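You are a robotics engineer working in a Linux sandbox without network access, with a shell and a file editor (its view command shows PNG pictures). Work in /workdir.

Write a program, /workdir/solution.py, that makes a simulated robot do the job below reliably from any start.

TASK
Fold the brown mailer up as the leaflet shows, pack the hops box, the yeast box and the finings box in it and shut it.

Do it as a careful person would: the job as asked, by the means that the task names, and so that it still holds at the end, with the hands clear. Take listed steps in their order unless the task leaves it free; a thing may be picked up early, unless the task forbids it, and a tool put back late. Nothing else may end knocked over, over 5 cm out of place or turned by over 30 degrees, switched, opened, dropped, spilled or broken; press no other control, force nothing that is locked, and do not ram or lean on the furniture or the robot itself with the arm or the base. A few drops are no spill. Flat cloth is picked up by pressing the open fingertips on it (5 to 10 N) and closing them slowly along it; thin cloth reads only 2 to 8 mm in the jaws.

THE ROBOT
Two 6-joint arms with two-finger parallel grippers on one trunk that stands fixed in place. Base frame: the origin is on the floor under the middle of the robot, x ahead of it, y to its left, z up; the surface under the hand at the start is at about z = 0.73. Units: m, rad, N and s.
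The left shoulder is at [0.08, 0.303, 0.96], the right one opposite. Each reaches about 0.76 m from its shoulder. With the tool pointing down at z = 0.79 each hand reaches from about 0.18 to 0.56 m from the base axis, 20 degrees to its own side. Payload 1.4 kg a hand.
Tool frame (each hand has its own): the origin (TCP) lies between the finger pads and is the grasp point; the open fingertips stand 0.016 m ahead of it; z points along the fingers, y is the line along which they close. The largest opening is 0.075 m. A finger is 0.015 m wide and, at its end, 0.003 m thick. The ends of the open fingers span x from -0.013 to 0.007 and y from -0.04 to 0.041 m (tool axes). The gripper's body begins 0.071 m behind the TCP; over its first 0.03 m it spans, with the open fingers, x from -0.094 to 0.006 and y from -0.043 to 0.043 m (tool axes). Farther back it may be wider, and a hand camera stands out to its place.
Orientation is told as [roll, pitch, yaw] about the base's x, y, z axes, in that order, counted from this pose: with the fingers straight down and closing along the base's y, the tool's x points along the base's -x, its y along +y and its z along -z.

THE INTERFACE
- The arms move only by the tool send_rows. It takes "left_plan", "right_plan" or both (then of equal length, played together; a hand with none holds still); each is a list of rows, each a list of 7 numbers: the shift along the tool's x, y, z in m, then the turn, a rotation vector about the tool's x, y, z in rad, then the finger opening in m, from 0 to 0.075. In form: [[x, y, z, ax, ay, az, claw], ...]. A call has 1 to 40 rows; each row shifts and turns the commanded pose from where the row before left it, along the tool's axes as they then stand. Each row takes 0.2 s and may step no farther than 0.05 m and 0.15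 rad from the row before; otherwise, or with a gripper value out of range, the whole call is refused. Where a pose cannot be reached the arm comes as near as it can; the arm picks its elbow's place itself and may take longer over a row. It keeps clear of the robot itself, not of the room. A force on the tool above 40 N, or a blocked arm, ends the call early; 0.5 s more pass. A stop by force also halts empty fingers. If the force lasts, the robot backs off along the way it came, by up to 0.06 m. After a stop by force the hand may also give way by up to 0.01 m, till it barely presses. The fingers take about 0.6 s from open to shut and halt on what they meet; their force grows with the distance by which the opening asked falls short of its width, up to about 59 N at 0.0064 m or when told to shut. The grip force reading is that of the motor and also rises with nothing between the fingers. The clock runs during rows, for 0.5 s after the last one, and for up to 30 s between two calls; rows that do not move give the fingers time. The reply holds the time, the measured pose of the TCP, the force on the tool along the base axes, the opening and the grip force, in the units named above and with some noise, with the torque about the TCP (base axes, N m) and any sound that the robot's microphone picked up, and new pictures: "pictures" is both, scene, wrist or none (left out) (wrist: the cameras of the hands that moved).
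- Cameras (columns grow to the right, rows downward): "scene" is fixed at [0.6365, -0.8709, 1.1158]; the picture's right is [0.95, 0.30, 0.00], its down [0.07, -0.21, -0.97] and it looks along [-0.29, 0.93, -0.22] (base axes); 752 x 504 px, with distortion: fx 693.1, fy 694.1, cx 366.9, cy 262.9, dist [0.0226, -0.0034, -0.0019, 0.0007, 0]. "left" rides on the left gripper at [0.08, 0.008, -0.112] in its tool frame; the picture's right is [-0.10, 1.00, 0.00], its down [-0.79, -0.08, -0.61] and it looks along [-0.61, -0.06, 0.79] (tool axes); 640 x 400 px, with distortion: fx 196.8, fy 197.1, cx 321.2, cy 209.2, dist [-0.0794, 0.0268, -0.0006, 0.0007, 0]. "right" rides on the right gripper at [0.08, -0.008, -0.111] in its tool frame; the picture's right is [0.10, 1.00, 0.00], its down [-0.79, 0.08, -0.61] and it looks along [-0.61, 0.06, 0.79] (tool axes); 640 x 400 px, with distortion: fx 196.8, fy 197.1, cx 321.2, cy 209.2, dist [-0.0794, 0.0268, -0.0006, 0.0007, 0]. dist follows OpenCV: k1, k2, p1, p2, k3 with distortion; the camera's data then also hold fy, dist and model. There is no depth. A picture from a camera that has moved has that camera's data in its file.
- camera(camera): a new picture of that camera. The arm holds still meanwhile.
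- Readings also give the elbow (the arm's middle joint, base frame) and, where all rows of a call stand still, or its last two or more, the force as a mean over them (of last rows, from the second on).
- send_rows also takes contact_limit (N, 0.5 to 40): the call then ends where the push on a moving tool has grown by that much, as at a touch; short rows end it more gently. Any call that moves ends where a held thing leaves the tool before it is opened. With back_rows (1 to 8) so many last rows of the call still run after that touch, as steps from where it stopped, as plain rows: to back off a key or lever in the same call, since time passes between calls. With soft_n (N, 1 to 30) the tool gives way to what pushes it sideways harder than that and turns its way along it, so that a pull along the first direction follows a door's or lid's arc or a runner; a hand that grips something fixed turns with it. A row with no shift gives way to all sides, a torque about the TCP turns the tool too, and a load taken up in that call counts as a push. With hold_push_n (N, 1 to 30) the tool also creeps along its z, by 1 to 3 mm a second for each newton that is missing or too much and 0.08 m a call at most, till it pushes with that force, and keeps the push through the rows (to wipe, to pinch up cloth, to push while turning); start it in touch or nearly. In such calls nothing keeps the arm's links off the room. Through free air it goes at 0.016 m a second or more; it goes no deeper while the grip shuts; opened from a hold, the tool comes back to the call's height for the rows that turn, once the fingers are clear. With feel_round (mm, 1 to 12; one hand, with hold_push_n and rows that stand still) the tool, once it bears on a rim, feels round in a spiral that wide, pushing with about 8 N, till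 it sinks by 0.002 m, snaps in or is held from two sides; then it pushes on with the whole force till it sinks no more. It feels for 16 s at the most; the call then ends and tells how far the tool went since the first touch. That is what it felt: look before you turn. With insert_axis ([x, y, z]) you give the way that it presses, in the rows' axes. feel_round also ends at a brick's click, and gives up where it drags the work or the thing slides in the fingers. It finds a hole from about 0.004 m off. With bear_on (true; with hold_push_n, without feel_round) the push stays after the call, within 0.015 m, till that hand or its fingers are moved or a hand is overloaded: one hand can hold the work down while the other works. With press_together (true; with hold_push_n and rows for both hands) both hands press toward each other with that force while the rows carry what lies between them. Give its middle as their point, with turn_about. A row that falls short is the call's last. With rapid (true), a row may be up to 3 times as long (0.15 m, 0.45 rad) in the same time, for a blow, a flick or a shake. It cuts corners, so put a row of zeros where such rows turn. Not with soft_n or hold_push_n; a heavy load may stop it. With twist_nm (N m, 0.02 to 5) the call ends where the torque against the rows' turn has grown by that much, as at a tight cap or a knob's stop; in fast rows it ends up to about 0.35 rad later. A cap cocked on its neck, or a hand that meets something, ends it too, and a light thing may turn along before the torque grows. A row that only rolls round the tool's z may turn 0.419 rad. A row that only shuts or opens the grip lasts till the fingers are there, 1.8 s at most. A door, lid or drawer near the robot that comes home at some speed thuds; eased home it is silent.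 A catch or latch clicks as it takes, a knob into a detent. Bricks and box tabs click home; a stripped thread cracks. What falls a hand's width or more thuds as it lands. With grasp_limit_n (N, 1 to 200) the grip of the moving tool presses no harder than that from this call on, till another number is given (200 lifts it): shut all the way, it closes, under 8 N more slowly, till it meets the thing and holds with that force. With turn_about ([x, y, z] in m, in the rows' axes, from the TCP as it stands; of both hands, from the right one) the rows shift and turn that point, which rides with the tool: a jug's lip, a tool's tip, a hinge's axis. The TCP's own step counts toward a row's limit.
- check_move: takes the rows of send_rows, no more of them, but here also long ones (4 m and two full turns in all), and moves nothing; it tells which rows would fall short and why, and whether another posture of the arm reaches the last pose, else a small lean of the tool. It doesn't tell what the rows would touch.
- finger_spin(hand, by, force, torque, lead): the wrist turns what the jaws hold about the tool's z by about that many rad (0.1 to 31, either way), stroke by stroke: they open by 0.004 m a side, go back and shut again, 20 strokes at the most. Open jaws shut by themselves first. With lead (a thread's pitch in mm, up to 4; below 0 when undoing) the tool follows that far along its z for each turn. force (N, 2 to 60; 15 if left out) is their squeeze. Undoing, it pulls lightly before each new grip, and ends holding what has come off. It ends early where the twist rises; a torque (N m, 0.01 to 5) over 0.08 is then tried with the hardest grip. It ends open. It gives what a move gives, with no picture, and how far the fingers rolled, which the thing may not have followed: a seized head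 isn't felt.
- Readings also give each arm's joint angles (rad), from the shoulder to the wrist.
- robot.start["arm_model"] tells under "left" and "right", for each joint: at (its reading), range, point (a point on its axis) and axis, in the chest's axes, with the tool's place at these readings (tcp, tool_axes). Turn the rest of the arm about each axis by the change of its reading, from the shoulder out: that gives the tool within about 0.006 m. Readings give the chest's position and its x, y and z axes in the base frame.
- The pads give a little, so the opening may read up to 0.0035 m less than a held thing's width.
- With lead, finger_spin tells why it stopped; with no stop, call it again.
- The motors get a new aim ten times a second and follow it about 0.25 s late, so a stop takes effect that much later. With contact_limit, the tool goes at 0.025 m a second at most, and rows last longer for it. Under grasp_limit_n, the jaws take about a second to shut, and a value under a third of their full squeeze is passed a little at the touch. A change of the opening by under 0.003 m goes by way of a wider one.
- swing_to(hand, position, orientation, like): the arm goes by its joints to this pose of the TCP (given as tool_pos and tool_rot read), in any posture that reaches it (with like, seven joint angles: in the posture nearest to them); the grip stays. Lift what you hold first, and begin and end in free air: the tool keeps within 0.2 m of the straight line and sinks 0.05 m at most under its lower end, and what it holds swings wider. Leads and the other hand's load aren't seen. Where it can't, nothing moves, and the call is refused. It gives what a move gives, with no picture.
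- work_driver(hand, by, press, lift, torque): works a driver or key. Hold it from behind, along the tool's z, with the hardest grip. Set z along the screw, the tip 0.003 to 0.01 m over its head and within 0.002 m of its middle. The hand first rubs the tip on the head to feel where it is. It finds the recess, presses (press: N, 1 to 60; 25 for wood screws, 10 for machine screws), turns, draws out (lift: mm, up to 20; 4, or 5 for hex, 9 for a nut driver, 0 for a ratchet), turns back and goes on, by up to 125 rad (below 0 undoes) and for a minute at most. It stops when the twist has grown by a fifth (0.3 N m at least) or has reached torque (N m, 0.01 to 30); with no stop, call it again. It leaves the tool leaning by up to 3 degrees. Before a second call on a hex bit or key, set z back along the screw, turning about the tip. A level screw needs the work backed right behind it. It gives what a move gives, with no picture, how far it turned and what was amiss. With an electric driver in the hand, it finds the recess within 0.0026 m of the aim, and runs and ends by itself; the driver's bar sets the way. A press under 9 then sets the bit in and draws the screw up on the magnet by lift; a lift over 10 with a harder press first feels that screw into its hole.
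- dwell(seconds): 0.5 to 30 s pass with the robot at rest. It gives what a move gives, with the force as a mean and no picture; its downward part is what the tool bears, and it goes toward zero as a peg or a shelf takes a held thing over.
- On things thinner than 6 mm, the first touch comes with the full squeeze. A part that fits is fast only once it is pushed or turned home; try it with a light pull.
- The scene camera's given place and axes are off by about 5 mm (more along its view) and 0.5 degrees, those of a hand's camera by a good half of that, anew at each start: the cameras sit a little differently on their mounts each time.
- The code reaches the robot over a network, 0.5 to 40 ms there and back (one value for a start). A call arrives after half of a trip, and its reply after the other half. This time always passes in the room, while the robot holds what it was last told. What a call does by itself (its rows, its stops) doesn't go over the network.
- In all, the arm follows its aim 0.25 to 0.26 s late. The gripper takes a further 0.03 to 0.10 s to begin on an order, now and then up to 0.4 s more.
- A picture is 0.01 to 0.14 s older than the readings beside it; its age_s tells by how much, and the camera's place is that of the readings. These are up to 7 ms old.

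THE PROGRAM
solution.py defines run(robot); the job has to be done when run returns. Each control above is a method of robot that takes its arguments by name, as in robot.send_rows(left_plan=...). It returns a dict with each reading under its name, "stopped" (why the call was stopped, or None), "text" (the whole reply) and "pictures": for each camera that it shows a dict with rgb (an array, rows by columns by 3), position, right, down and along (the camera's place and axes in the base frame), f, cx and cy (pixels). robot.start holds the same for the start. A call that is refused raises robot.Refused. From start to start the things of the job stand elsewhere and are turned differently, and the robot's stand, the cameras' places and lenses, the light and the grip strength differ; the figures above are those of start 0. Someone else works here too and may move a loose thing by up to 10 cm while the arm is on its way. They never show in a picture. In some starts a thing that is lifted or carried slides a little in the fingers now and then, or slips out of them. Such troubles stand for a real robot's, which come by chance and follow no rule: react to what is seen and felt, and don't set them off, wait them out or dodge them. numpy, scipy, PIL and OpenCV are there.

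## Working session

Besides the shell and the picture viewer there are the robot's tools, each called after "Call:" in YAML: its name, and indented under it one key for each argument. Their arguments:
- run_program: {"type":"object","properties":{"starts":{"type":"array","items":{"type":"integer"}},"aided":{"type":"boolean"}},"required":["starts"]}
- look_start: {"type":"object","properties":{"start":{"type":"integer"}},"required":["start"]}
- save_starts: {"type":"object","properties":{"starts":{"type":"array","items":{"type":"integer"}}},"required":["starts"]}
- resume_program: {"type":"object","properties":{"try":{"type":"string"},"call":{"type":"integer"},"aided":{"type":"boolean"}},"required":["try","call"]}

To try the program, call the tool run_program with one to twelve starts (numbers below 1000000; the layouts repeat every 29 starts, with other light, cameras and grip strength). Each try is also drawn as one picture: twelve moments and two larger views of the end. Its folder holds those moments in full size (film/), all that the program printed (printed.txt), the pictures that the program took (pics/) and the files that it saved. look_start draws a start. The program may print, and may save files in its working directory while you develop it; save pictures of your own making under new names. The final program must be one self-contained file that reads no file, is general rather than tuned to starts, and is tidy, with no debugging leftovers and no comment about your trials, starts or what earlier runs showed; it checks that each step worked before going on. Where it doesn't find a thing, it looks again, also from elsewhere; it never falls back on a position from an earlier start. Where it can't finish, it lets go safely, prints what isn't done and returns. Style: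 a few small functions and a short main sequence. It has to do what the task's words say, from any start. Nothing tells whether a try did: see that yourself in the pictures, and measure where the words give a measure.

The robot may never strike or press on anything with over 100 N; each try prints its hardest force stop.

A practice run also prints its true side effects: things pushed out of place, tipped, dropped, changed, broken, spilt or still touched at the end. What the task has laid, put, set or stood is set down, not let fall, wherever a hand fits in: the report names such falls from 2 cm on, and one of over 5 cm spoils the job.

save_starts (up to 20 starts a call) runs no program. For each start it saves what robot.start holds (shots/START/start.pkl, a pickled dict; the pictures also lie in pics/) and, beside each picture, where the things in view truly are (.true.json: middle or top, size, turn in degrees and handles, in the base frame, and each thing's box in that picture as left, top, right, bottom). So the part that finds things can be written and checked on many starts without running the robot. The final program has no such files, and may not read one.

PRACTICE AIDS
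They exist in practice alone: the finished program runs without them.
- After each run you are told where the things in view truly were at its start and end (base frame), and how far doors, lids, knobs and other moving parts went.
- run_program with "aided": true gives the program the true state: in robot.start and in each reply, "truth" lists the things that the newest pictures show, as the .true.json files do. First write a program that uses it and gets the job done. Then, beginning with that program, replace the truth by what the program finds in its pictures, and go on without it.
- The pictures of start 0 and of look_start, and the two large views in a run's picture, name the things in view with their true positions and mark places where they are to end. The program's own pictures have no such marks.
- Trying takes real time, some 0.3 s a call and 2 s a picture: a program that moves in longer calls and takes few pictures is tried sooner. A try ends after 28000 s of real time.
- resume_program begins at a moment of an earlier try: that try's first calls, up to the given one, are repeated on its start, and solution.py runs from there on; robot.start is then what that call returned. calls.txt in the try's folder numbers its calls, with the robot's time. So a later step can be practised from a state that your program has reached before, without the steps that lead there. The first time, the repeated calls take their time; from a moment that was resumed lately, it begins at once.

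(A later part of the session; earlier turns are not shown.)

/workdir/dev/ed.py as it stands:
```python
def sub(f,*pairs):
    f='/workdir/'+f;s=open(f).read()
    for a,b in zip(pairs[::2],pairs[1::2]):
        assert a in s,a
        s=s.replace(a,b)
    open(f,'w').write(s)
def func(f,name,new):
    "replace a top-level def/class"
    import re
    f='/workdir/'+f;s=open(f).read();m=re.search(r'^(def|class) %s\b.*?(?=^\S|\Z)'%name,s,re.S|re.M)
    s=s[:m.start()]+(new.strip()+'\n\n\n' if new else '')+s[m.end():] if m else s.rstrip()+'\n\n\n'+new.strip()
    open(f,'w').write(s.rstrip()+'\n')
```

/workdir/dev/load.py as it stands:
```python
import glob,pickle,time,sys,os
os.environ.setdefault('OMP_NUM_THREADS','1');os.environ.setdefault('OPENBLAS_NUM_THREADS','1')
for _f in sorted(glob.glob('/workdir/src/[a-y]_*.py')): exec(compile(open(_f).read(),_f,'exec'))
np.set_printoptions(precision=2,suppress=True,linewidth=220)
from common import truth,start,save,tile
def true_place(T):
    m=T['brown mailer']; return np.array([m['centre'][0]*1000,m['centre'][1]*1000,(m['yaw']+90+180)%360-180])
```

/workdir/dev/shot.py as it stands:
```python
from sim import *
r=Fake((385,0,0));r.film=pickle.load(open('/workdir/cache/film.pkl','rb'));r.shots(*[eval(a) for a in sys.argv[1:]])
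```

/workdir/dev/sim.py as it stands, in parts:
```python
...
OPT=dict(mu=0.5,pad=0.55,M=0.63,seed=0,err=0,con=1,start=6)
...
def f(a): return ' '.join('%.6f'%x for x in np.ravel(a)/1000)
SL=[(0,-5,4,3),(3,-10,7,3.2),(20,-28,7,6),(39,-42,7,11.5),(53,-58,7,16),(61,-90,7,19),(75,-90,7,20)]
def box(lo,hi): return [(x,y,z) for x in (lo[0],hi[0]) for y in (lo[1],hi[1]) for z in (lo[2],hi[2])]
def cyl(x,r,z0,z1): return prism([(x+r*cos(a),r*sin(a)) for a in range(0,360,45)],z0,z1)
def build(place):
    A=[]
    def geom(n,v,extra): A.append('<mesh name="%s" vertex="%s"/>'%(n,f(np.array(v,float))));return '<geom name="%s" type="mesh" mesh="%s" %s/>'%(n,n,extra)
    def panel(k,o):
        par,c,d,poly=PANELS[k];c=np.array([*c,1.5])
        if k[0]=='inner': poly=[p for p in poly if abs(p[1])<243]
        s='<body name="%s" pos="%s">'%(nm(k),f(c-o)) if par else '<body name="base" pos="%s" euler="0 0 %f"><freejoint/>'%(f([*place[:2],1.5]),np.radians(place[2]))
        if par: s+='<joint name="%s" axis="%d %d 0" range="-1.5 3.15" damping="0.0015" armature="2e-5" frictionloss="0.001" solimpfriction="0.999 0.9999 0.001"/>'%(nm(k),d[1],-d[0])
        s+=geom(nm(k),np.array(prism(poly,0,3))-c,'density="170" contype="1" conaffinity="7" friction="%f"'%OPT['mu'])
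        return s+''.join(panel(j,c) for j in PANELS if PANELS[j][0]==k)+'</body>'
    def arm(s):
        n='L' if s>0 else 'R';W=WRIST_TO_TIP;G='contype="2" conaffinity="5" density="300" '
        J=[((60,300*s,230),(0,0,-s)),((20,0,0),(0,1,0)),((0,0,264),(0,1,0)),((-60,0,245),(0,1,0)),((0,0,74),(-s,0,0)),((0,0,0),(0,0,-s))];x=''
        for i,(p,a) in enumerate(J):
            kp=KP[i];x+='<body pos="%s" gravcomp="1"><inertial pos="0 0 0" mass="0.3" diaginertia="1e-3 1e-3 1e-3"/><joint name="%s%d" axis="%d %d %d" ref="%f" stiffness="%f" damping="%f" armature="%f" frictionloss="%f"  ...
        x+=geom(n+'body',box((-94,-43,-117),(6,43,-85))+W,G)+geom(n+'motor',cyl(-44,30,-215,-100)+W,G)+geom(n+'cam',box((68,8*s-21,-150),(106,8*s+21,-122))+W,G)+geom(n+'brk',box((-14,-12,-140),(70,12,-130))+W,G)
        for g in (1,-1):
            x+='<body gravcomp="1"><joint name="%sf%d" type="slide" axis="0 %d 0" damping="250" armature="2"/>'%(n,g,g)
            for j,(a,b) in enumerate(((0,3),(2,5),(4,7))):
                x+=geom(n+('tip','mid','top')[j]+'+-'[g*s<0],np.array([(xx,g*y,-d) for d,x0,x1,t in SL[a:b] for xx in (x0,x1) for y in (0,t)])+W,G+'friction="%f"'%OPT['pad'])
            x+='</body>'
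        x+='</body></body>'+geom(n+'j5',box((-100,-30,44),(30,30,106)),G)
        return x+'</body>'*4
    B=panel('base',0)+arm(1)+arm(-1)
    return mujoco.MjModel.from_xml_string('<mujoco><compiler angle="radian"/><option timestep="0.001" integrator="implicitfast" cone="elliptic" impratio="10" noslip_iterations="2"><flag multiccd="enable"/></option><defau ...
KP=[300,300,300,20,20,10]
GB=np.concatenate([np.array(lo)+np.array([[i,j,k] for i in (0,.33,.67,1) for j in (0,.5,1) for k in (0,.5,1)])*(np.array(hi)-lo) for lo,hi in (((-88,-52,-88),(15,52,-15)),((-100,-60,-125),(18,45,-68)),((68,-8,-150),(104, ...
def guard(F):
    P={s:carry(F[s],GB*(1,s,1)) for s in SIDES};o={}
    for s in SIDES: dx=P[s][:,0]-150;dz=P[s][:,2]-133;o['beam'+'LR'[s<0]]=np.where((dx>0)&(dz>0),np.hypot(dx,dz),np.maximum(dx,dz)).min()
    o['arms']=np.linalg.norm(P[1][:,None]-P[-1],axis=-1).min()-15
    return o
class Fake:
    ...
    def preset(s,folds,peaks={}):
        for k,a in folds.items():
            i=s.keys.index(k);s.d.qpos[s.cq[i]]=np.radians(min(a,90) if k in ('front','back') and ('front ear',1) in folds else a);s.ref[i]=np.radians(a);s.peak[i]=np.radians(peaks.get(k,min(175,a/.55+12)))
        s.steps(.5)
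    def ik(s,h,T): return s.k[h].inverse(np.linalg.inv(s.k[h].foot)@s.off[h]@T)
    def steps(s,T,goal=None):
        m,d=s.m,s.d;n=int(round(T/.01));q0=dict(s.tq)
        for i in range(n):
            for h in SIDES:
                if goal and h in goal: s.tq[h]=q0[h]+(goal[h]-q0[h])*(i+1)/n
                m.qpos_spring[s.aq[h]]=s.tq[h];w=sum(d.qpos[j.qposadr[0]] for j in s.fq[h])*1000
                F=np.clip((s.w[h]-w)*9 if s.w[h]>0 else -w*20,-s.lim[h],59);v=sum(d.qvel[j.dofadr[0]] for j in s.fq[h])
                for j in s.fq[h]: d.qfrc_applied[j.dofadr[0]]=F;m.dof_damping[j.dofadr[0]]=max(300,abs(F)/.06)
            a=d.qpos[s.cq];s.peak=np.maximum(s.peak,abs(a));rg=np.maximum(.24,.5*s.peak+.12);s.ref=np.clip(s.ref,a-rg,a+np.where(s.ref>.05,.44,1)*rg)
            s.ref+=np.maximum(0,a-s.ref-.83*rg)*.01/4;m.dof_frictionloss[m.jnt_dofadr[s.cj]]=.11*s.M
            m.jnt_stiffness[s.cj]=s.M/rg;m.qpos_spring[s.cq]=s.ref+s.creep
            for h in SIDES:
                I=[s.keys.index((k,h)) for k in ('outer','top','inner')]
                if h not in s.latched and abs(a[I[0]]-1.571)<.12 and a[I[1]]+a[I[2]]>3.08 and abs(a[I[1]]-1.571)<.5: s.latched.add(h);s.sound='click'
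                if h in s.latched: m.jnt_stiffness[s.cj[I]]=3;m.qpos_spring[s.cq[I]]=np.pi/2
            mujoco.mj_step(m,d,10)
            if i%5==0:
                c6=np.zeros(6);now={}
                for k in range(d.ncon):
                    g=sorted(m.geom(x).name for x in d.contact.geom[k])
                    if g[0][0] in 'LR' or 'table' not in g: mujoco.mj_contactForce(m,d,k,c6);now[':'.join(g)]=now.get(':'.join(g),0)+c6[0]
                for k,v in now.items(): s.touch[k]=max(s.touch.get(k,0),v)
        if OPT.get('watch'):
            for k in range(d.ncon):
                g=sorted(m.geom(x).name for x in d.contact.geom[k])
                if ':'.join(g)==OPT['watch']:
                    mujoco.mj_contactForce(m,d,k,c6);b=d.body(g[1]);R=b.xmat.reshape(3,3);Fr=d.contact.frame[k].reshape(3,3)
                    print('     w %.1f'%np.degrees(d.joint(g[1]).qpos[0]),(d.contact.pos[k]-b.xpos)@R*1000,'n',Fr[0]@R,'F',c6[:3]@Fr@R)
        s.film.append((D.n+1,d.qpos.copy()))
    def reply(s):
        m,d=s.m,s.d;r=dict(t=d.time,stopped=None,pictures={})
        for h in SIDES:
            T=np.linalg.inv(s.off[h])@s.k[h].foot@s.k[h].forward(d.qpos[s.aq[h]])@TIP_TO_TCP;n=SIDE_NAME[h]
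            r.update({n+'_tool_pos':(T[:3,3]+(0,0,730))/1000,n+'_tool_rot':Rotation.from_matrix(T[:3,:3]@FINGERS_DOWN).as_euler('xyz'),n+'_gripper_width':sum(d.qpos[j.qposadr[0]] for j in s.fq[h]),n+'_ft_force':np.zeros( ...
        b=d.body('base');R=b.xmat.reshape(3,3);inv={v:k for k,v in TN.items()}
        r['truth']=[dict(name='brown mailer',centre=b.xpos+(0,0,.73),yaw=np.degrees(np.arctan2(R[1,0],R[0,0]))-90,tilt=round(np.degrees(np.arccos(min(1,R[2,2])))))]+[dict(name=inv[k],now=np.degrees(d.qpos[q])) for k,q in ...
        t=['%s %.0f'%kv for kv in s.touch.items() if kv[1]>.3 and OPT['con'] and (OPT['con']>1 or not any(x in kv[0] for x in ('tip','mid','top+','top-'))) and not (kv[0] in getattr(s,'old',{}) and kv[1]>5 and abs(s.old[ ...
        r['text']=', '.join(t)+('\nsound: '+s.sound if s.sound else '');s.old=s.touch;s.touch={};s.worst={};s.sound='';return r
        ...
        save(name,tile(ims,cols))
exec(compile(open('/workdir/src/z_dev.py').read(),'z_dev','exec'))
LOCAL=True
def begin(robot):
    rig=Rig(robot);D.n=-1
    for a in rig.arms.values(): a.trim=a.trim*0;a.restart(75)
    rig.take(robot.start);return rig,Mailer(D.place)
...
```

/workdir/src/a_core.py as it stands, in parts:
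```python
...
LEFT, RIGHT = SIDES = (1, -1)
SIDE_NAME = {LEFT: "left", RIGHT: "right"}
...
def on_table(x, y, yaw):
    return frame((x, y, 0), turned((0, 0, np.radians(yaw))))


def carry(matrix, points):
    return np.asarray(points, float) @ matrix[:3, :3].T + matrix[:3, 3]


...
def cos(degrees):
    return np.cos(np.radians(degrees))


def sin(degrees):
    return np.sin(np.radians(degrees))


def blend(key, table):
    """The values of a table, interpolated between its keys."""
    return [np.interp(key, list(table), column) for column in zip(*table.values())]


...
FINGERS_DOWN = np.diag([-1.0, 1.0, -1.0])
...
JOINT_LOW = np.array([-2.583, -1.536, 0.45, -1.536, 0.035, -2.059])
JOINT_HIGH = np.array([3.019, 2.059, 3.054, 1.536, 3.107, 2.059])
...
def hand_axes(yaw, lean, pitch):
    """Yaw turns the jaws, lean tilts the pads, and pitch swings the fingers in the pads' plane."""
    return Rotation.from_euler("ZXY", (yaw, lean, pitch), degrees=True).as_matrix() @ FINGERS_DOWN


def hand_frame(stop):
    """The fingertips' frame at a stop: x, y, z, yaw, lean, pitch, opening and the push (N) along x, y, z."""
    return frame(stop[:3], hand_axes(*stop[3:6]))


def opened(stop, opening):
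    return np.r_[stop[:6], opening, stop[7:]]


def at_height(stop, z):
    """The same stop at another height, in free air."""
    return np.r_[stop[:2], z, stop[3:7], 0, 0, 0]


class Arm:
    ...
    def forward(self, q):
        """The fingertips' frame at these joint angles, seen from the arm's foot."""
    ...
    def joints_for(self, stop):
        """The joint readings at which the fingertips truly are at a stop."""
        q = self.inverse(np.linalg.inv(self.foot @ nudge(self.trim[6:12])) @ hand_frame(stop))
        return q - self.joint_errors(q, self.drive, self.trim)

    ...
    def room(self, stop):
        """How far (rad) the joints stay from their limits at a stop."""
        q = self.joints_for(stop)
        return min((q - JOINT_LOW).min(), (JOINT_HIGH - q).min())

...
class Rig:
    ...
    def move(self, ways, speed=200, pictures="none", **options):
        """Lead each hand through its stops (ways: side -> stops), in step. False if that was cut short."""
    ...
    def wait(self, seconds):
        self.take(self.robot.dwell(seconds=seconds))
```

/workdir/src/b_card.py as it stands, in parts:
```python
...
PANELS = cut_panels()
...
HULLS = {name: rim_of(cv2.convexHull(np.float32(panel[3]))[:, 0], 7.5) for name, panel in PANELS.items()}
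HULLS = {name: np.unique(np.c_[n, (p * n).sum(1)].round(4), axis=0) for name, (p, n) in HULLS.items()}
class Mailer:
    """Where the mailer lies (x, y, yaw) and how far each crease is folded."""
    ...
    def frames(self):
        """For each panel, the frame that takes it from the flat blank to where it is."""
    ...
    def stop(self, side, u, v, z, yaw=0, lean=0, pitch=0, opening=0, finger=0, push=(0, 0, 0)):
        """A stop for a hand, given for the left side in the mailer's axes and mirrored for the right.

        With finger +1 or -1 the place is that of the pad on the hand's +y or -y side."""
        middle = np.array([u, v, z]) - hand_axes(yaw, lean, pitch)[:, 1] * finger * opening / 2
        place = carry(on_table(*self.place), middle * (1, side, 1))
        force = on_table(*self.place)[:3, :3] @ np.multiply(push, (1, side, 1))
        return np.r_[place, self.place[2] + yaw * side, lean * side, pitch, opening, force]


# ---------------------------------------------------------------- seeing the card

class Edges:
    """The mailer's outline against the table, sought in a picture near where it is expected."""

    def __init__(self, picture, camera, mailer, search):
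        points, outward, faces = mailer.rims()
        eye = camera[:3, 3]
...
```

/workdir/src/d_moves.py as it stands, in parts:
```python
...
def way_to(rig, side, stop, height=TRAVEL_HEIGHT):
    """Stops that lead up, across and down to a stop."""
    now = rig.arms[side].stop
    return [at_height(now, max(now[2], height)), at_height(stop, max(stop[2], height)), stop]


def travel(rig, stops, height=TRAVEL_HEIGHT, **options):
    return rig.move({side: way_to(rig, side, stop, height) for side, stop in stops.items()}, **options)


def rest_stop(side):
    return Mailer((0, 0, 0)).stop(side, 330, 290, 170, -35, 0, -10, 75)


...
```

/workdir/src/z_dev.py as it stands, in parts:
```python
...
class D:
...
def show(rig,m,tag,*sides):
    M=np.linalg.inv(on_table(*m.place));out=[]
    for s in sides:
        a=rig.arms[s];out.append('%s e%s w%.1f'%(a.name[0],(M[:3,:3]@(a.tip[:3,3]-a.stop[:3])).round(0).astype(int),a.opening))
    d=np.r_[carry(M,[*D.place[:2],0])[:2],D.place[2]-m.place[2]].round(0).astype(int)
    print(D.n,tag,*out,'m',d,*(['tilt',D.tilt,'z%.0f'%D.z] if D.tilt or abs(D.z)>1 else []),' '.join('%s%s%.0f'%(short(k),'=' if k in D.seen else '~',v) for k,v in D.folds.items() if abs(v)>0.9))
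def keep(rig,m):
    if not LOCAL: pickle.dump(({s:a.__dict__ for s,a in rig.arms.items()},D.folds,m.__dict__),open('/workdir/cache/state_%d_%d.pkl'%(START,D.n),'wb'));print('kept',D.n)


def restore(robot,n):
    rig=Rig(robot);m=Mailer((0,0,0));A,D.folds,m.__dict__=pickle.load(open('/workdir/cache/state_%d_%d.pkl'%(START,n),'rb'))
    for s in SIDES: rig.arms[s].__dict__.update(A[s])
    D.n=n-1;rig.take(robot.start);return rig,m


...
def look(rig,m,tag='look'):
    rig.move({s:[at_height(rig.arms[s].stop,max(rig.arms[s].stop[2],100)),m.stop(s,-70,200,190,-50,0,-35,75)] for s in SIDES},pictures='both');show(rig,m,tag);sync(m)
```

```bash
cd /workdir/dev
python - <<'E'
from ed import *
sub('src/b_card.py','''        return np.r_[place, self.place[2] + yaw * side, lean * side, pitch, opening, force]
''','''        return np.r_[place, self.place[2] + yaw * side, lean * side, pitch, opening, force]

    def stop_on(self, side, folds, point, angles, opening=0, finger=0, push=(0, 0, 0)):
        """A stop that is given on the flat blank and goes along with the last of these folded panels."""
        folds = {name if name in PANELS else (name, LEFT): angle for name, angle in folds.items()}
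        panel = Mailer((0, 0, 0), dict.fromkeys(PANELS, 0) | folds).frames()[list(folds)[-1]]
        axes = panel[:3, :3] @ hand_axes(*angles) @ FINGERS_DOWN
        return self.stop(side, *carry(panel, point), *Rotation.from_matrix(axes).as_euler("ZXY", degrees=True),
                         opening, finger, push)
''')
E
cat > t7.py <<'E'
from sim import *
r=Fake((360,0,0));rig,m=begin(r);a=rig.arms[1]
def dense(P):
    P=np.array(P,float);return np.concatenate([P[i]+(P[j]-P[i])*np.linspace(0,1,9)[:,None] for i in range(len(P)) for j in range(i)])
H=np.concatenate([dense(box((-94,-43,-117),(6,43,-85))),dense(cyl(-44,30,-215,-100)),dense(box((68,-13,-150),(106,29,-122)))]+[dense([(xx,y,-d) for d,x0,x1,t in SL[k:k+2] for xx in (x0,x1) for y in (-t-1.5,t+1.5)]) for k in range(6)])
def clear(m,st,keys):
    F=m.frames();P=carry(hand_frame(st),H);c=[]
    for k in keys:
        Q=carry(np.linalg.inv(F[k]),P);c.append(np.maximum((Q@HULLS[k][:,:3].T-HULLS[k][:,3]).max(1),abs(Q[:,2]-1.5)-1.5).min())
    return min(c)
if __name__=='__main__':
  for x in (360,400,430):
    m.place[0]=x
    for p in (45,55,65):
      for al,dp in ((85,45),(75,45)):
        out=[]
        for lid,w in ((-11,0),(-11,50),(0,97),(20,97),(35,97)):
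            fo=dict(back=90,lid=lid,wing=w);S={s:m.stop_on(s,fo,(130.4+al,87+dp,1.5),(0,-90,p)) for s in SIDES}
            m.folds.update(back=90,lid=lid);g=guard({s:hand_frame(S[s]) for s in SIDES})
            out.append('r%.2f b%d a%d c%d'%(a.room(S[1]),g['beamL'],g['arms'],clear(m,S[1],('lid','tuck'))))
        print(x,p,al,' | '.join(out))
  for x in (360,400,430):
    m.place[0]=x
    for be in (0,20,40,55,70):
        out=[]
        for t in (0,50,70,85,100):
            S={s:m.stop_on(s,dict(back=90,lid=28,tuck=t),(250.1+38,45,1.5),(0,-90,90-be)) for s in SIDES};g=guard({s:hand_frame(S[s]) for s in SIDES})
            q=a.joints_for(S[1]);out.append('r%.2f J%d b%d'%(a.room(S[1]),np.minimum(q-JOINT_LOW,JOINT_HIGH-q).argmin()+1,g['beamL']))
        print('tuck',x,be,' | '.join(out))
E
python t7.py
```

```text
360 45 85 r0.43 b238 a145 c37 | r0.96 b145 a70 c25 | r0.91 b71 a4 c20 | r0.53 b18 a4 c20 | r0.33 b18 a4 c20
360 45 75 r0.47 b235 a145 c34 | r0.93 b139 a70 c21 | r0.89 b63 a4 c20 | r0.52 b22 a4 c20 | r0.34 b17 a4 c20
360 55 85 r0.36 b239 a122 c20 | r0.94 b166 a55 c13 | r1.00 b93 a7 c4 | r0.65 b16 a7 c4 | r0.41 b8 a7 c4
360 55 75 r0.40 b236 a122 c15 | r0.98 b159 a55 c9 | r1.04 b87 a7 c2 | r0.63 b19 a7 c2 | r0.41 b13 a7 c2
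360 65 85 r0.27 b240 a102 c2 | r0.68 b189 a42 c0 | r0.82 b118 a12 c-1 | r0.77 b37 a12 c-1 | r0.50 b2 a12 c-1
360 65 75 r0.31 b237 a102 c-1 | r0.72 b182 a42 c0 | r0.86 b111 a12 c-1 | r0.76 b33 a12 c-1 | r0.50 b8 a12 c-1
400 45 85 r0.30 b278 a145 c37 | r1.12 b181 a70 c25 | r0.98 b101 a4 c20 | r0.59 b58 a4 c20 | r0.33 b26 a4 c20
400 45 75 r0.34 b275 a145 c34 | r1.09 b175 a70 c21 | r0.98 b96 a4 c20 | r0.59 b62 a4 c20 | r0.28 b22 a4 c20
400 55 85 r0.21 b279 a122 c20 | r0.88 b201 a55 c13 | r1.01 b125 a7 c4 | r0.72 b56 a7 c4 | r0.47 b48 a7 c4
400 55 75 r0.26 b276 a122 c15 | r0.92 b195 a55 c9 | r1.05 b120 a7 c2 | r0.72 b59 a7 c2 | r0.47 b53 a7 c2
400 65 85 r0.11 b280 a102 c2 | r0.60 b223 a42 c0 | r0.80 b148 a12 c-1 | r0.87 b68 a12 c-1 | r0.57 b42 a12 c-1
400 65 75 r0.16 b277 a102 c-1 | r0.64 b216 a42 c0 | r0.83 b142 a12 c-1 | r0.86 b67 a12 c-1 | r0.57 b48 a12 c-1
430 45 85 r0.16 b308 a145 c37 | r1.12 b208 a70 c25 | r1.01 b127 a4 c20 | r0.66 b88 a4 c20 | r0.31 b45 a4 c20
430 45 75 r0.21 b305 a145 c34 | r1.16 b203 a70 c21 | r1.01 b123 a4 c20 | r0.66 b92 a4 c20 | r0.27 b47 a4 c20
430 55 85 r0.04 b309 a122 c20 | r0.82 b228 a55 c13 | r1.00 b150 a7 c4 | r0.80 b86 a7 c4 | r0.53 b78 a7 c4
430 55 75 r0.10 b306 a122 c15 | r0.86 b222 a55 c9 | r1.04 b145 a7 c2 | r0.79 b89 a7 c2 | r0.54 b77 a7 c2
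430 65 85 r-0.21 b310 a102 c2 | r0.53 b249 a42 c0 | r0.77 b173 a12 c-1 | r0.95 b95 a12 c-1 | r0.64 b72 a12 c-1
430 65 75 r-0.05 b307 a102 c-1 | r0.57 b243 a42 c0 | r0.80 b168 a12 c-1 | r0.95 b95 a12 c-1 | r0.65 b78 a12 c-1
tuck 360 0 r0.66 J4 b156 | r0.32 J5 b47 | r-0.75 J4 b-28 | r-1.22 J4 b-24 | r-1.34 J4 b-10
tuck 360 20 r1.02 J3 b153 | r0.30 J3 b29 | r-0.74 J4 b-30 | r-1.15 J4 b-35 | r-1.29 J4 b-21
tuck 360 40 r0.76 J3 b151 | r0.01 J4 b27 | r-0.91 J4 b-28 | r-1.19 J4 b-24 | r-1.29 J4 b-10
tuck 360 55 r0.61 J3 b150 | r-0.19 J4 b28 | r-0.97 J4 b-7 | r-1.18 J4 b-10 | r-1.26 J4 b12
tuck 360 70 r0.49 J3 b150 | r-0.27 J4 b38 | r-0.86 J4 b33 | r-1.05 J4 b27 | r-1.13 J4 b44
tuck 400 0 r0.67 J4 b187 | r0.42 J5 b61 | r-0.57 J4 b4 | r-1.05 J4 b3 | r-1.20 J4 b29
tuck 400 20 r1.02 J4 b186 | r0.33 J4 b59 | r-0.63 J4 b-9 | r-1.02 J4 b-9 | r-1.17 J4 b18
tuck 400 40 r0.88 J3 b185 | r0.06 J4 b55 | r-0.76 J4 b4 | r-1.05 J4 b3 | r-1.17 J4 b29
tuck 400 55 r0.74 J3 b185 | r-0.07 J4 b60 | r-0.77 J4 b29 | r-1.01 J4 b29 | r-1.12 J4 b52
tuck 400 70 r0.55 J5 b185 | r-0.12 J4 b74 | r-0.64 J4 b70 | r-0.86 J4 b67 | r-0.97 J4 b84
tuck 430 0 r0.67 J4 b212 | r0.50 J5 b66 | r-0.46 J4 b30 | r-0.93 J4 b33 | r-1.09 J4 b59
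tuck 430 20 r1.01 J4 b212 | r0.34 J4 b65 | r-0.55 J4 b16 | r-0.92 J4 b20 | r-1.08 J4 b48
tuck 430 40 r0.98 J3 b212 | r0.11 J4 b66 | r-0.65 J4 b30 | r-0.94 J4 b33 | r-1.07 J4 b59
tuck 430 55 r0.85 J5 b212 | r0.01 J4 b76 | r-0.63 J4 b58 | r-0.89 J4 b59 | r-1.01 J4 b82
tuck 430 70 r0.53 J5 b212 | r-0.02 J4 b103 | r-0.51 J4 b100 | r-0.74 J4 b97 | r-0.86 J4 b114
```

```bash
cd /workdir/dev; cat > ../src/f_pack.py <<'E'


# ---------------------------------------------------------------- packing

# Each box's length, width and height, and where along v it goes in the mailer.
BOXES = {"hops": (74, 48, 17, 51), "finings": (56, 38, 16, -56), "yeast": (64, 44, 16, -5)}


def pick(rig, side, name, place):
    """Take a box across its width; the pitch at which the hand holds it."""
    arm = rig.arms[side]
    heading = np.degrees(np.arctan2(place[1] - arm.foot[1, 3], place[0] - arm.foot[0, 3]))
    yaw = heading + (place[2] - heading + 90) % 180 - 90
    grasps = [np.r_[place[:2], 5, yaw, 0, pitch, 75, 0, 0, 0] for pitch in (-25, -30, -35, -40)]
    grasp = next(stop for stop in grasps if arm.room(at_height(stop, 45)) > 0.1)
    rig.move({side: way_to(rig, side, at_height(grasp, 45), 60) + [at_height(grasp, 22)]})
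    rig.move({side: [grasp]}, speed=30)
    rig.move({side: [opened(grasp, 0)] * 6}, grasp_limit_n=20)
    rig.move({side: [opened(at_height(grasp, 40), 0)]}, pictures="both")
    return grasp[5]


def put_in(rig, mailer, side, name, pitch):
    """Set the box that a hand holds down in the mailer."""
    def inside(z, opening=0):
        rise = max(z - 20, 0)
        return mailer.stop(side, -6 - 0.6 * (pitch + 25) - 0.1 * rise, (v - sin(lean) * rise) * side, z, 0, lean * side, pitch, opening)

    _, width, _, v = BOXES[name]
    lean = v / 5
    low = 8 + abs(sin(lean)) * width / 2
    rig.move({side: [mailer.stop(side, -30, 190, 60, 0, 0, pitch), mailer.stop(side, -30, 170, 100, 0, 0, pitch),
                     mailer.stop(side, -30, v * side * 0.7, 100, 0, lean * side, pitch), inside(90), inside(30)]})
    rig.move({side: [inside(low)]}, speed=30, pictures="both")
    show(rig, mailer, "in %s" % rig.reply[SIDE_NAME[side] + "_ft_force"], side)
    rig.move({side: [inside(low, width + 5)] * 3 + [inside(30, width + 5), inside(95, width)]}, speed=80, grasp_limit_n=200)
E
cat > ../src/g_shut.py <<'E'


# ---------------------------------------------------------------- shutting

SHUTTING_PLACE = (400, 0, 0)


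def tuck_wings(rig, mailer):
    """Take both wings in the jaws, turn them in and lower the lid till the side walls hold them."""
    def on_wings(*steps):
        return {side: [mailer.stop_on(side, dict(back=90, lid=lid, wing=wing), (210 + 0.77 * off, 127 + 0.64 * off, 1.5),
                                      (0, -90, 50), opening, push=(0, 0, -force))
                       for lid, wing, off, opening, force in steps] for side in SIDES}

    lid = mailer.folds["lid"] + mailer.folds["back"] - 90
    travel(rig, {side: stops[0] for side, stops in on_wings((lid, 10, 60, 60, 0)).items()})
    rig.move(on_wings(*[(lid, 10, 0, opening, 0) for opening in (60, 30, 0, 0, 0, 0)]), speed=100, pictures="both")
    show(rig, mailer, "wings pinched", *SIDES)
    mailer.place = np.array(SHUTTING_PLACE, float)
    rig.move(on_wings(*[(lid, wing, 0, 0, 0) for wing in (25, 50)], (-3, 75, 0, 0, 0), (3, 94, 0, 0, 2)), speed=80, pictures="both")
    show(rig, mailer, "turned", *SIDES)
    rig.move(on_wings(*[(lid, 94, 0, 0, 3) for lid in (12, 20, 28, 35)]), speed=50, pictures="both")
    show(rig, mailer, "lowered", *SIDES)
    rig.move(on_wings(*[(35, 87, 0, opening, 0) for opening in (0, 16, 16)], (30, 75, 50, 16, 0), (0, 30, 90, 16, 0)), pictures="both")
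    show(rig, mailer, "free", *SIDES)


def crease_tuck(rig, mailer, side):
    """Take the tuck flap in the jaws and bend it forward."""
    def on_tuck(lid, tuck, along=40, opening=0, force=0):
        return mailer.stop_on(side, dict(back=90, lid=lid, tuck=tuck), (250.1 + along, 0, 1.5), (-90, -90, -20), opening,
                              push=(0, 0, -force))

    lid, tuck = mailer.folds["lid"], mailer.folds["tuck"]
    travel(rig, {side: on_tuck(lid, tuck, 90, 60)}, 250)
    rig.move({side: [on_tuck(lid, tuck, 40, opening) for opening in (60, 30, 0, 0, 0)]}, speed=100, pictures="both")
    show(rig, mailer, "tuck pinched", side)
    rig.move({side: [on_tuck(*step, force=2) for step in ((28, 15), (26, 30), (25, 45), (25, 58))]}, speed=60, pictures="both")
    show(rig, mailer, "bent", side)
    rig.wait(4)
    rig.move({side: [on_tuck(28, 44), on_tuck(32, 30)] + [on_tuck(32, 30, 40, 30)] * 2 + [on_tuck(32, 28, 90, 30)]}, pictures="both")
    show(rig, mailer, "free", side)


def shut_lid(rig, mailer, side):
    """With one finger on the tuck flap and one on the lid, lead the flap in behind the front wall."""
    def astride_crease(lid, tuck, along, lean, gap=0):
        opening = min((along * sin(tuck) + 1.5 * (1 - cos(tuck)) + gap) / cos(lid - lean), 75)
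        u = 61.4 - 119.7 * sin(lid) - along * sin(lid + tuck) + 1.5 * cos(lid + tuck)
        z = 70.5 + 119.7 * cos(lid) + along * cos(lid + tuck) + 1.5 * sin(lid + tuck)
        return mailer.stop(side, u, 0, z, -90, -lean, -15, opening, -1)

    def on_top(lid, lean, opening, force=0):
        return mailer.stop(side, 61.4 - 88 * sin(lid) + 1.5 * cos(lid), 0, 72 + 88 * cos(lid), -90, -lean, -15, opening, 1, (0, 0, -force))

    lid = mailer.folds["lid"]
    steps = {0: (lid, 10, 48, -5, 75), 4: (lid + 2, 70, 46, -5, 20), 7: (lid + 5, 105, 42, -3, 2), 9: (48, 112, 38, 12, 0), 12: (64, 110, 36, 24, 0), 13: (69, 104, 33, 22, 0)}
    travel(rig, {side: astride_crease(*steps[0])}, 260)
    rig.move({side: [astride_crease(*blend(k, steps)) for k in range(8)]}, speed=60, pictures="both")
    show(rig, mailer, "astride", side)
    rig.move({side: [astride_crease(*blend(k, steps)) for k in range(8, 14)]}, speed=60, pictures="both")
    show(rig, mailer, "entered", side)
    rig.move({side: [on_top(72, 12, 55), on_top(76, 3, 65), on_top(84, 0, 70), on_top(92, 0, 70, 3)]}, speed=40, pictures="both")
    show(rig, mailer, "pressed %s" % rig.reply[SIDE_NAME[side] + "_ft_force"], side)
    rig.wait(8)
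    rig.move({side: [on_top(84, 0, 70), on_top(50, 0, 70)]}, speed=60, pictures="both")
    show(rig, mailer, "free", side)
E
python - <<'E'
from ed import *
sub('dev/sim.py',"B=panel('base',0)+arm(1)+arm(-1)","""B=panel('base',0)+arm(1)+arm(-1)
    if OPT.get('boxes'):
        for n,(l,w,h,v) in BOXES.items():
            p={'hops':(601,151,-15),'yeast':(543,-317,-75),'finings':(689,-358,-34)}[n] if OPT['boxes']==1 else (place[0],place[1]+v,0)
            B+='<body name="%s" pos="%s" euler="0 0 %f"><freejoint/>'%(n,f([*p[:2],h/2+3.2]),np.radians(p[2]))+geom(n,box((-l/2,-w/2,-h/2),(l/2,w/2,h/2)),'density="%f" contype="1" conaffinity="7" friction="0.5"'%OPT.get('dens',400))+'</body>'""",
"        t=['%s %.0f'%kv","        if OPT.get('boxes'): r['truth']+=[dict(name=n+' box',centre=d.body(n).xpos+(0,0,.73),yaw=np.degrees(np.arctan2(d.body(n).xmat[3],d.body(n).xmat[0])),tilt=round(np.degrees(np.arccos(min(1,d.body(n).xmat[8]))))) for n in BOXES]\n        t=['%s %.0f'%kv",
"    def ik(s,h,T)","""    def erect(s,lid=-11,tuck=0,wing=0):
        fo=dict(front=84,back=88,lid=lid,tuck=tuck)
        for h in SIDES: fo.update({(k,h):90 for k in ('front ear','back ear','outer','top','inner')});fo['wing',h]=wing
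        s.latched={1,-1};s.preset(fo,dict(lid=30,tuck=0)|{('wing',h):40*(h>0) for h in SIDES})
    def ik(s,h,T)""",
"                if h in s.latched: m.jnt","                if len(s.latched)==2: m.jnt_stiffness[s.cj[:2]]=(.5,3);m.qpos_spring[s.cq[:2]]=np.radians((84,90.5))\n                if h in s.latched: m.jnt")
E
cat > x16.py <<'E'
def boxes(m): print('   ',' '.join('%s %s z%.0f y%.0f t%d'%(n,carry(np.linalg.inv(on_table(*D.place)),np.array(t['centre'])*1000)[:2].round(),t['centre'][2]*1000-730,t['yaw'],t['tilt']) for n in BOXES for t in [D.things[n+' box']]))
def trial(robot):
    if LOCAL: robot.erect();robot.start=robot.reply();rig,m=begin(robot);look(rig,m)
    else: rig,m=restore(robot,125)
    if not LOCAL or OPT['boxes']==1:
      for n in BOXES:
        t=D.things[n+' box'];p=np.r_[np.array(t['centre'][:2])*1000,t['yaw']];s=1 if p[1]>0 else -1
        pitch=pick(rig,s,n,p);show(rig,m,'picked',s);boxes(m);put_in(rig,m,s,n,pitch);look(rig,m);boxes(m)
      keep(rig,m)
    tuck_wings(rig,m);look(rig,m);keep(rig,m)
    if m.folds['wing',1]<80 or m.folds['wing',-1]<80: return
    crease_tuck(rig,m,1);look(rig,m);keep(rig,m)
    shut_lid(rig,m,1);look(rig,m);rig.wait(15);look(rig,m)
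E
python sim.py x16 363 2 0 boxes=1 con=2 2>&1 | cut -c1-330 | sed 's/lfe=.*li=[0-9]* //; s/rfe=.*ri=[0-9]*//'
```

```text
   #0 l_frontear:l_inner 2, r_frontear:r_inner 2, l_frontear:l_top 24, r_frontear:r_top 24, l_backear:l_top 26, r_backear:r_top 26
1 look m [0 0 0] FR=86 BA=90 LI=-12 
   #2 Ltip-:l_wing 0, hops:l_wing 1
   #3 hops:l_wing 7, Ltip-:l_wing 9
   #4 Ltip-:l_wing 22, hops:l_wing 21, Ltip+:hops 20
5 picked l e[ 0 -1  0] w-0.0 m [53  2 -1] tilt 78 z61 FR=86 BA=90 LI=-11 lw=4 
    hops [181. 151.] z8 y-14 t0 finings [ 284. -353.] z8 y-35 t0 yeast [ 137. -318.] z8 y-76 t0
   #6 hops:l_wing 0, Ltop-:front 14, Ltop-:base 0
   #7 hops:l_wing 0
7 in [0. 0. 0.] l e[0 0 0] w-0.0 m [57  2 -2] tilt 81 z61 FR=86 BA=90 LI=-7 lw=6 
   #8 hops:l_wing 0
9 look m [56  2 -2] tilt 79 z61 FR=86 BA=90 LI=-10 lw=4 
    hops [178. 151.] z8 y-14 t0 finings [ 286. -352.] z8 y-36 t0 yeast [ 138. -318.] z8 y-77 t0
   #12 Rtip-:finings 13, Rmid-:finings 10, Rtip+:finings 12, Rmid+:finings 8
13 picked r e[0 0 0] w37.9 m [-1  0  0] tilt 78 z61 FR=86 BA=90 LI=-11 lw=4 
    hops [179. 151.] z8 y-15 t0 finings [ 287. -352.] z43 y-36 t0 yeast [ 140. -318.] z8 y-77 t0
   #14 hops:l_wing 2, Rtip-:finings 22, Rtip+:finings 17, finings:r_outer 3, hops:lid 2, Rtop-:base 4
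   #15 Rtop-:base 4, hops:lid 2, Rmid-:finings 3
15 in [0. 0. 0.] r e[0 0 0] w37.7 m [47 68 25] tilt 84 z68 FR=86 BA=90 LI=-7 lw=2  rw=1
   #16 hops:lid 1, Rtop-:base 1
   #17 hops:lid 0
17 look m [44 69  0] tilt 78 z62 FR=86 BA=90 LI=-12 lw=2 
    hops [136.  85.] z8 y-16 t0 finings [ -41. -124.] z8 y-2 t0 yeast [  96. -388.] z8 y-78 t0
   #18 hops:lid 0
   #19 hops:lid 0
   #20 hops:lid 0, Rtip-:yeast 20, Rtip+:yeast 21
   #21 hops:lid 0
21 picked r e[0 0 0] w43.9 m [-2  1 -4] tilt 76 z60 FR=86 BA=90 LI=-14 lw=2 
    hops [132.  92.] z8 y-16 t0 finings [ -30. -126.] z8 y-3 t0 yeast [ 123. -382.] z43 y-78 t0
   #22 hops:lid 12, l_backear:l_outer 0, Rtip-:yeast 25, Rtip+:yeast 25, Rtip-:r_outer 1, back:hops 9, r_outer:yeast 2, Rtop-:r_outer 30, !arms 7
   #23 back:hops 1, Rtip-:yeast 20, Rtip+:yeast 20
23 in [0. 0. 0.] r e[0 0 0] w43.8 m [ 46 149 -21] tilt 76 z60 FR=86 BA=90 LI=-14 TU=-1 lw=2 
   #24 hops:lid 1, back:hops 1, Rtop-:r_outer 1, !arms 8
   #25 back:hops 1
25 look m [ 46 149 -21] tilt 76 z60 FR=86 BA=90 LI=-14 TU=-1 lw=2 
    hops [120.  -2.] z8 y-26 t0 finings [  17. -282.] z8 y-4 t0 yeast [   7. -161.] z8 y-2 t0
   #26 back:hops 1, hops:lid 1, !LJ4 -57
   #27 back:hops 1, hops:lid 0, !LJ4 -53, !RJ3 -1
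27 wings pinched l e[-125  -70  -34] w0.0 r e[0 0 0] w0.0 m [0 0 0] tilt 76 z60 FR=86 BA=90 LI=-14 TU=-1 lw=2 
   #28 back:hops 1, hops:lid 1, !LJ4 -45, !LJ3 -21
28 turned l e[-3  1 -3] w0.0 r e[-3 -1 -3] w0.0 m [115 219 -23] tilt 76 z60 FR=86 BA=90 LI=-14 TU=-1 lw=2 
   #29 hops:lid 1
29 lowered l e[-3  2 -6] w0.0 r e[-3 -2 -6] w0.0 m [115 219 -23] tilt 76 z60 FR=86 BA=90 LI=-14 TU=-1 lw=1 
   #30 hops:lid 0
30 free l e[0 0 0] w16.0 r e[0 0 0] w16.0 m [115 219 -23] tilt 76 z60 FR=86 BA=90 LI=-14 TU=-1 lw=1 
   #31 hops:lid 0
31 look m [115 219 -23] tilt 76 z60 FR=86 BA=90 LI=-14 TU=-1 lw=1 
sim 78 s in 20 s
```

```bash
cd /workdir/dev; python - <<'E'
from ed import *
sub('src/f_pack.py',"rig.move({side: way_to(rig, side, at_height(grasp, 45), 60) + [at_height(grasp, 22)]})","aside = np.r_[min(grasp[0], 520), 280 * side, 60, grasp[3:]]\n    rig.move({side: [rest_stop(side), aside, at_height(grasp, 45), at_height(grasp, 22)]})",
"[opened(at_height(grasp, 40), 0)]","[opened(at_height(grasp, 40), 0), opened(at_height(aside, 40), 0)]",
"-30, 190, 60","-30, 240, 50","-30, 170, 100","-50, 220, 100","side, -30, v * side","side, -50, v * side")
sub('src/z_dev.py',"if abs(v)>0.9))","if abs(v)>0.9 and not (min(D.folds['inner',1],D.folds['inner',-1])>80 and k[0] in ('front ear','back ear','outer','top','inner') and abs(v-90)<8)))")
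E
python sim.py x16 363 2 0 boxes=1 con=2 2>&1 | cut -c1-330
```

```text
   #0 l_frontear:l_inner 2, r_frontear:r_inner 2, l_frontear:l_top 24, r_frontear:r_top 24, l_backear:l_top 26, r_backear:r_top 26
1 look m [0 0 0] FR=86 BA=90 LI=-12
   #4 Ltip+:hops 20, Ltip-:hops 20
5 picked l e[0 0 0] w47.9 m [0 0 0] FR=86 BA=90 LI=-12
    hops [157. 278.] z43 y-16 t0 finings [ 328. -359.] z8 y-35 t0 yeast [ 182. -319.] z8 y-76 t0
   #7 base:hops 2
7 in [0. 0. 0.] l e[0 0 0] w48.2 m [0 0 0] FR=86 BA=90 LI=-12
9 look m [0 0 0] FR=86 BA=90 LI=-13
    hops [-6. 51.] z12 y-0 t0 finings [ 330. -358.] z8 y-36 t0 yeast [ 184. -320.] z8 y-77 t0
   #11 base:hops 0
   #12 Rtip-:finings 27, Rmid-:finings 11, Rtip+:finings 18, Rmid+:finings 5
13 picked r e[0 0 0] w37.8 m [0 0 0] FR=86 BA=90 LI=-13
    hops [-6. 51.] z12 y-0 t0 finings [ 158. -282.] z43 y-36 t0 yeast [ 185. -320.] z8 y-78 t0
   #14 Rmid-:finings 3, Rmid+:finings 5, !beamR -4
   #15 base:hops 1, Rmid-:finings 3, base:finings 2
15 in [0. 0. 0.] r e[0 0 0] w37.9 m [1 0 0] FR=86 BA=90 LI=-12
17 look m [1 0 0] FR=86 BA=90 LI=-13
    hops [-6. 51.] z12 y-0 t0 finings [  4. -57.] z11 y0 t0 yeast [ 188. -320.] z8 y-79 t0
   #18 base:hops 0, base:finings 0, Rcam:r_wing 1
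   #20 Rtip-:yeast 20, Rtip+:yeast 20
21 picked r e[0 0 0] w43.9 m [ 4 -1  3] FR=86 BA=90 LI=-13
    hops [-5. 51.] z12 y3 t0 finings [  3. -57.] z11 y3 t0 yeast [ 138. -289.] z43 y-79 t0
   #22 base:hops 2, base:finings 1, l_frontear:l_outer 0, l_backear:l_outer 1, l_backear:l_top 37, r_backear:r_outer 1, r_backear:r_top 37, Rtip-:yeast 25, Rtip+:yeast 26, Rcam:r_wing 1, Rtop-:r_wing 14, Rbo
   #23 l_backear:l_top 27, r_backear:r_top 26, Rtip-:yeast 20, Rtip+:yeast 20
23 in [0. 0. 0.] r e[0 0 0] w43.9 m [-18 246 -49] FR=86 BA=90 LI=-15 TU=1
   #24 base:hops 0
25 look m [-18 246 -49] FR=86 BA=90 LI=-15 TU=1
    hops [-19.  58.] z12 y-48 t0 finings [  3. -43.] z11 y-39 t0 yeast [ 197. -155.] z8 y-1 t0
   #26 base:hops 0, !LJ4 -75
   #27 base:hops 1, Ltop+:tuck 6, Lmid+:l_wing 1, Rtip-:r_wing 41, Rmid+:r_wing 28, Rmid-:r_wing 20, Rtip+:r_wing 32, !LJ4 -72
27 wings pinched l e[-22 -31 -10] w0.0 r e[-3  1  1] w2.9 m [ 1 -4 -4] FR=86 BA=90 LI=-16 lw=-2 rw=5
   #28 base:hops 1, Rmid-:r_wing 32, Rtip+:r_wing 37, base:finings 1, r_outer:yeast 1, front:hops 1, !LJ4 -65
28 turned l e[-3  1 -3] w0.0 r e[-3 -4  1] w2.9 m [117  -5 -70] tilt 4 z7 FR=86 BA=90 LI=3 lw=-2 rw=23
   #29 base:hops 1, base:finings 0, l_frontear:l_outer 0, r_frontear:r_outer 1, r_frontear:r_top 38, Rtip+:r_wing 42, Rmid+:r_wing 36, l_backear:l_outer 0, r_backear:r_outer 1, r_backear:r_top 35, front:hops
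29 lowered l e[-3  2 -6] w0.0 r e[ 7 -5 19] w2.9 m [ 79  27 -44] tilt 19 z33 FR=86 BA=90 LI=18 lw=-1 rw=50
   #30 base:hops 1, base:finings 1, r_frontear:r_outer 1, r_frontear:r_top 29, r_top:r_wing 18, Rtip-:r_wing 38, Rmid-:r_wing 21, Rtip+:r_wing 36, Rmid+:r_wing 26, r_backear:r_outer 0, r_backear:r_top 26
30 free l e[0 0 0] w16.0 r e[0 0 0] w16.0 m [ 74  25 -50] FR=86 BA=90 LI=-8 lw=-1 rw=21
   #31 base:hops 0
31 look m [ 74  25 -50] FR=86 BA=90 LI=-8 lw=-1 rw=21
sim 86 s in 28 s
```

```bash
cd /workdir/dev; python - <<'E'
from ed import *
sub('src/f_pack.py',"280 * side, 60","330 * side, 60","-50, 220, 100","-35, 220, 105","side, -50, v * side * 0.7, 100","side, -35, v * side * 0.7, 105")
sub('dev/sim.py',"if g[0][0] in 'LR' or 'table' not in g:","if g[0][0] in 'LR' or not ('table' in g or len(s.latched)==2 and ('ear' in g[0] or g[0]=='base' and g[1] in BOXES)):")
E
python sim.py x16 363 2 0 boxes=2 con=2 2>&1 | cut -c1-330
```

```text
1 look m [0 0 0] FR=86 BA=90 LI=-13
   #3 Lmid+:l_wing 25, Rmid+:r_wing 28, Rtip-:r_wing 42, Ltip+:l_wing 37, Ltip-:l_wing 38, Lmid-:l_wing 23, Rmid-:r_wing 33, Rtip+:r_wing 33
3 wings pinched l e[ 1 -1  0] w2.9 r e[2 1 0] w2.9 m [1 0 0] FR=86 BA=90 LI=-13 lw=10 rw=11
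   #4 Ltip-:l_wing 44
4 turned l e[-1 -1  1] w2.9 r e[ 1 -1  1] w2.9 m [-4 -1  0] tilt 2 z2 FR=86 BA=90 LI=5 lw=93 rw=95
   #5 Ltip-:l_wing 38, Rtip+:r_wing 39
5 lowered l e[0 0 0] w2.9 r e[ 0 -1  0] w2.8 m [-4 -1  0] tilt 3 z4 FR=86 BA=90 LI=39 lw=94 rw=94
   #6 Rmid-:r_wing 25, Rtip+:r_wing 33, l_inner:l_wing 2, r_inner:r_wing 2, l_top:l_wing 2, r_top:r_wing 2
6 free l e[0 0 0] w16.0 r e[0 0 0] w16.0 m [-2  0  0] FR=86 BA=90 LI=13 lw=46 rw=47
7 look m [-2  0  0] FR=86 BA=90 LI=13 lw=46 rw=47
sim 21 s in 13 s
```

```bash
cd /workdir/dev; python - <<'E'
from ed import *
sub('src/g_shut.py',"[(35, 87, 0, opening, 0) for opening in (0, 16, 16)], (30, 75, 50, 16, 0), (0, 30, 90, 16, 0))","[(33, 88, 0, opening, 0) for opening in (0, 20, 20, 20)], (30, 88, 45, 20, 0), (25, 50, 55, 20, 0))")
E
python sim.py x16 363 2 0 boxes=2 con=2 2>&1 | cut -c1-330
```

```text
1 look m [0 0 0] FR=86 BA=90 LI=-13
   #3 Lmid+:l_wing 25, Rmid+:r_wing 28, Rtip-:r_wing 42, Ltip+:l_wing 37, Ltip-:l_wing 38, Lmid-:l_wing 23, Rmid-:r_wing 33, Rtip+:r_wing 33
3 wings pinched l e[ 1 -1  0] w2.9 r e[2 1 0] w2.9 m [1 0 0] FR=86 BA=90 LI=-13 lw=10 rw=11
   #4 Ltip-:l_wing 44
4 turned l e[-1 -1  1] w2.9 r e[ 1 -1  1] w2.9 m [-4 -1  0] tilt 2 z2 FR=86 BA=90 LI=5 lw=93 rw=95
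   #5 Ltip-:l_wing 38, Rtip+:r_wing 39
5 lowered l e[0 0 0] w2.9 r e[ 0 -1  0] w2.8 m [-4 -1  0] tilt 3 z4 FR=86 BA=90 LI=39 lw=94 rw=94
   #6 Rmid-:r_wing 25, l_inner:l_wing 3, r_inner:r_wing 3, l_top:l_wing 2, r_top:r_wing 2
6 free l e[0 0 0] w20.0 r e[0 0 0] w20.0 m [-3  0 -1] FR=86 BA=90 LI=13 lw=46 rw=47
7 look m [-3  0 -1] FR=86 BA=90 LI=13 lw=46 rw=47
sim 21 s in 13 s
```

```bash
cd /workdir/dev; sed -i 's/^r=Fake((385,0,0));r.film=pickle.load(open(.\/workdir\/cache\/film.pkl.,.rb.));/film=pickle.load(open("\/workdir\/cache\/film.pkl","rb"));OPT["boxes"]=2*(len(film[0][1])>50);r=Fake((385,0,0));r.film=film;/' shot.py; cat > tr.py <<'E'
from sim import *
film=pickle.load(open("/workdir/cache/film.pkl","rb"));OPT["boxes"]=2*(len(film[0][1])>50);r=Fake((385,0,0))
for c in eval(sys.argv[1]):
    for k in sys.argv[2:]: print(c,k,' '.join('%.0f'%(q[0]*1000 if k=='x' else np.degrees(q[r.m.joint(k).qposadr[0]])) for n,q in film if n==c))
E
python tr.py "[6]" lid l_wing; python shot.py "[6]" "((90,10),)" 8 4
```

```text
6 lid 38 34 26 26 20 16 14 13 13 13 13 13 13 13 13 13 13
6 l_wing 92 89 87 87 85 80 46 46 46 46 46 46 46 46 46 46 46
```

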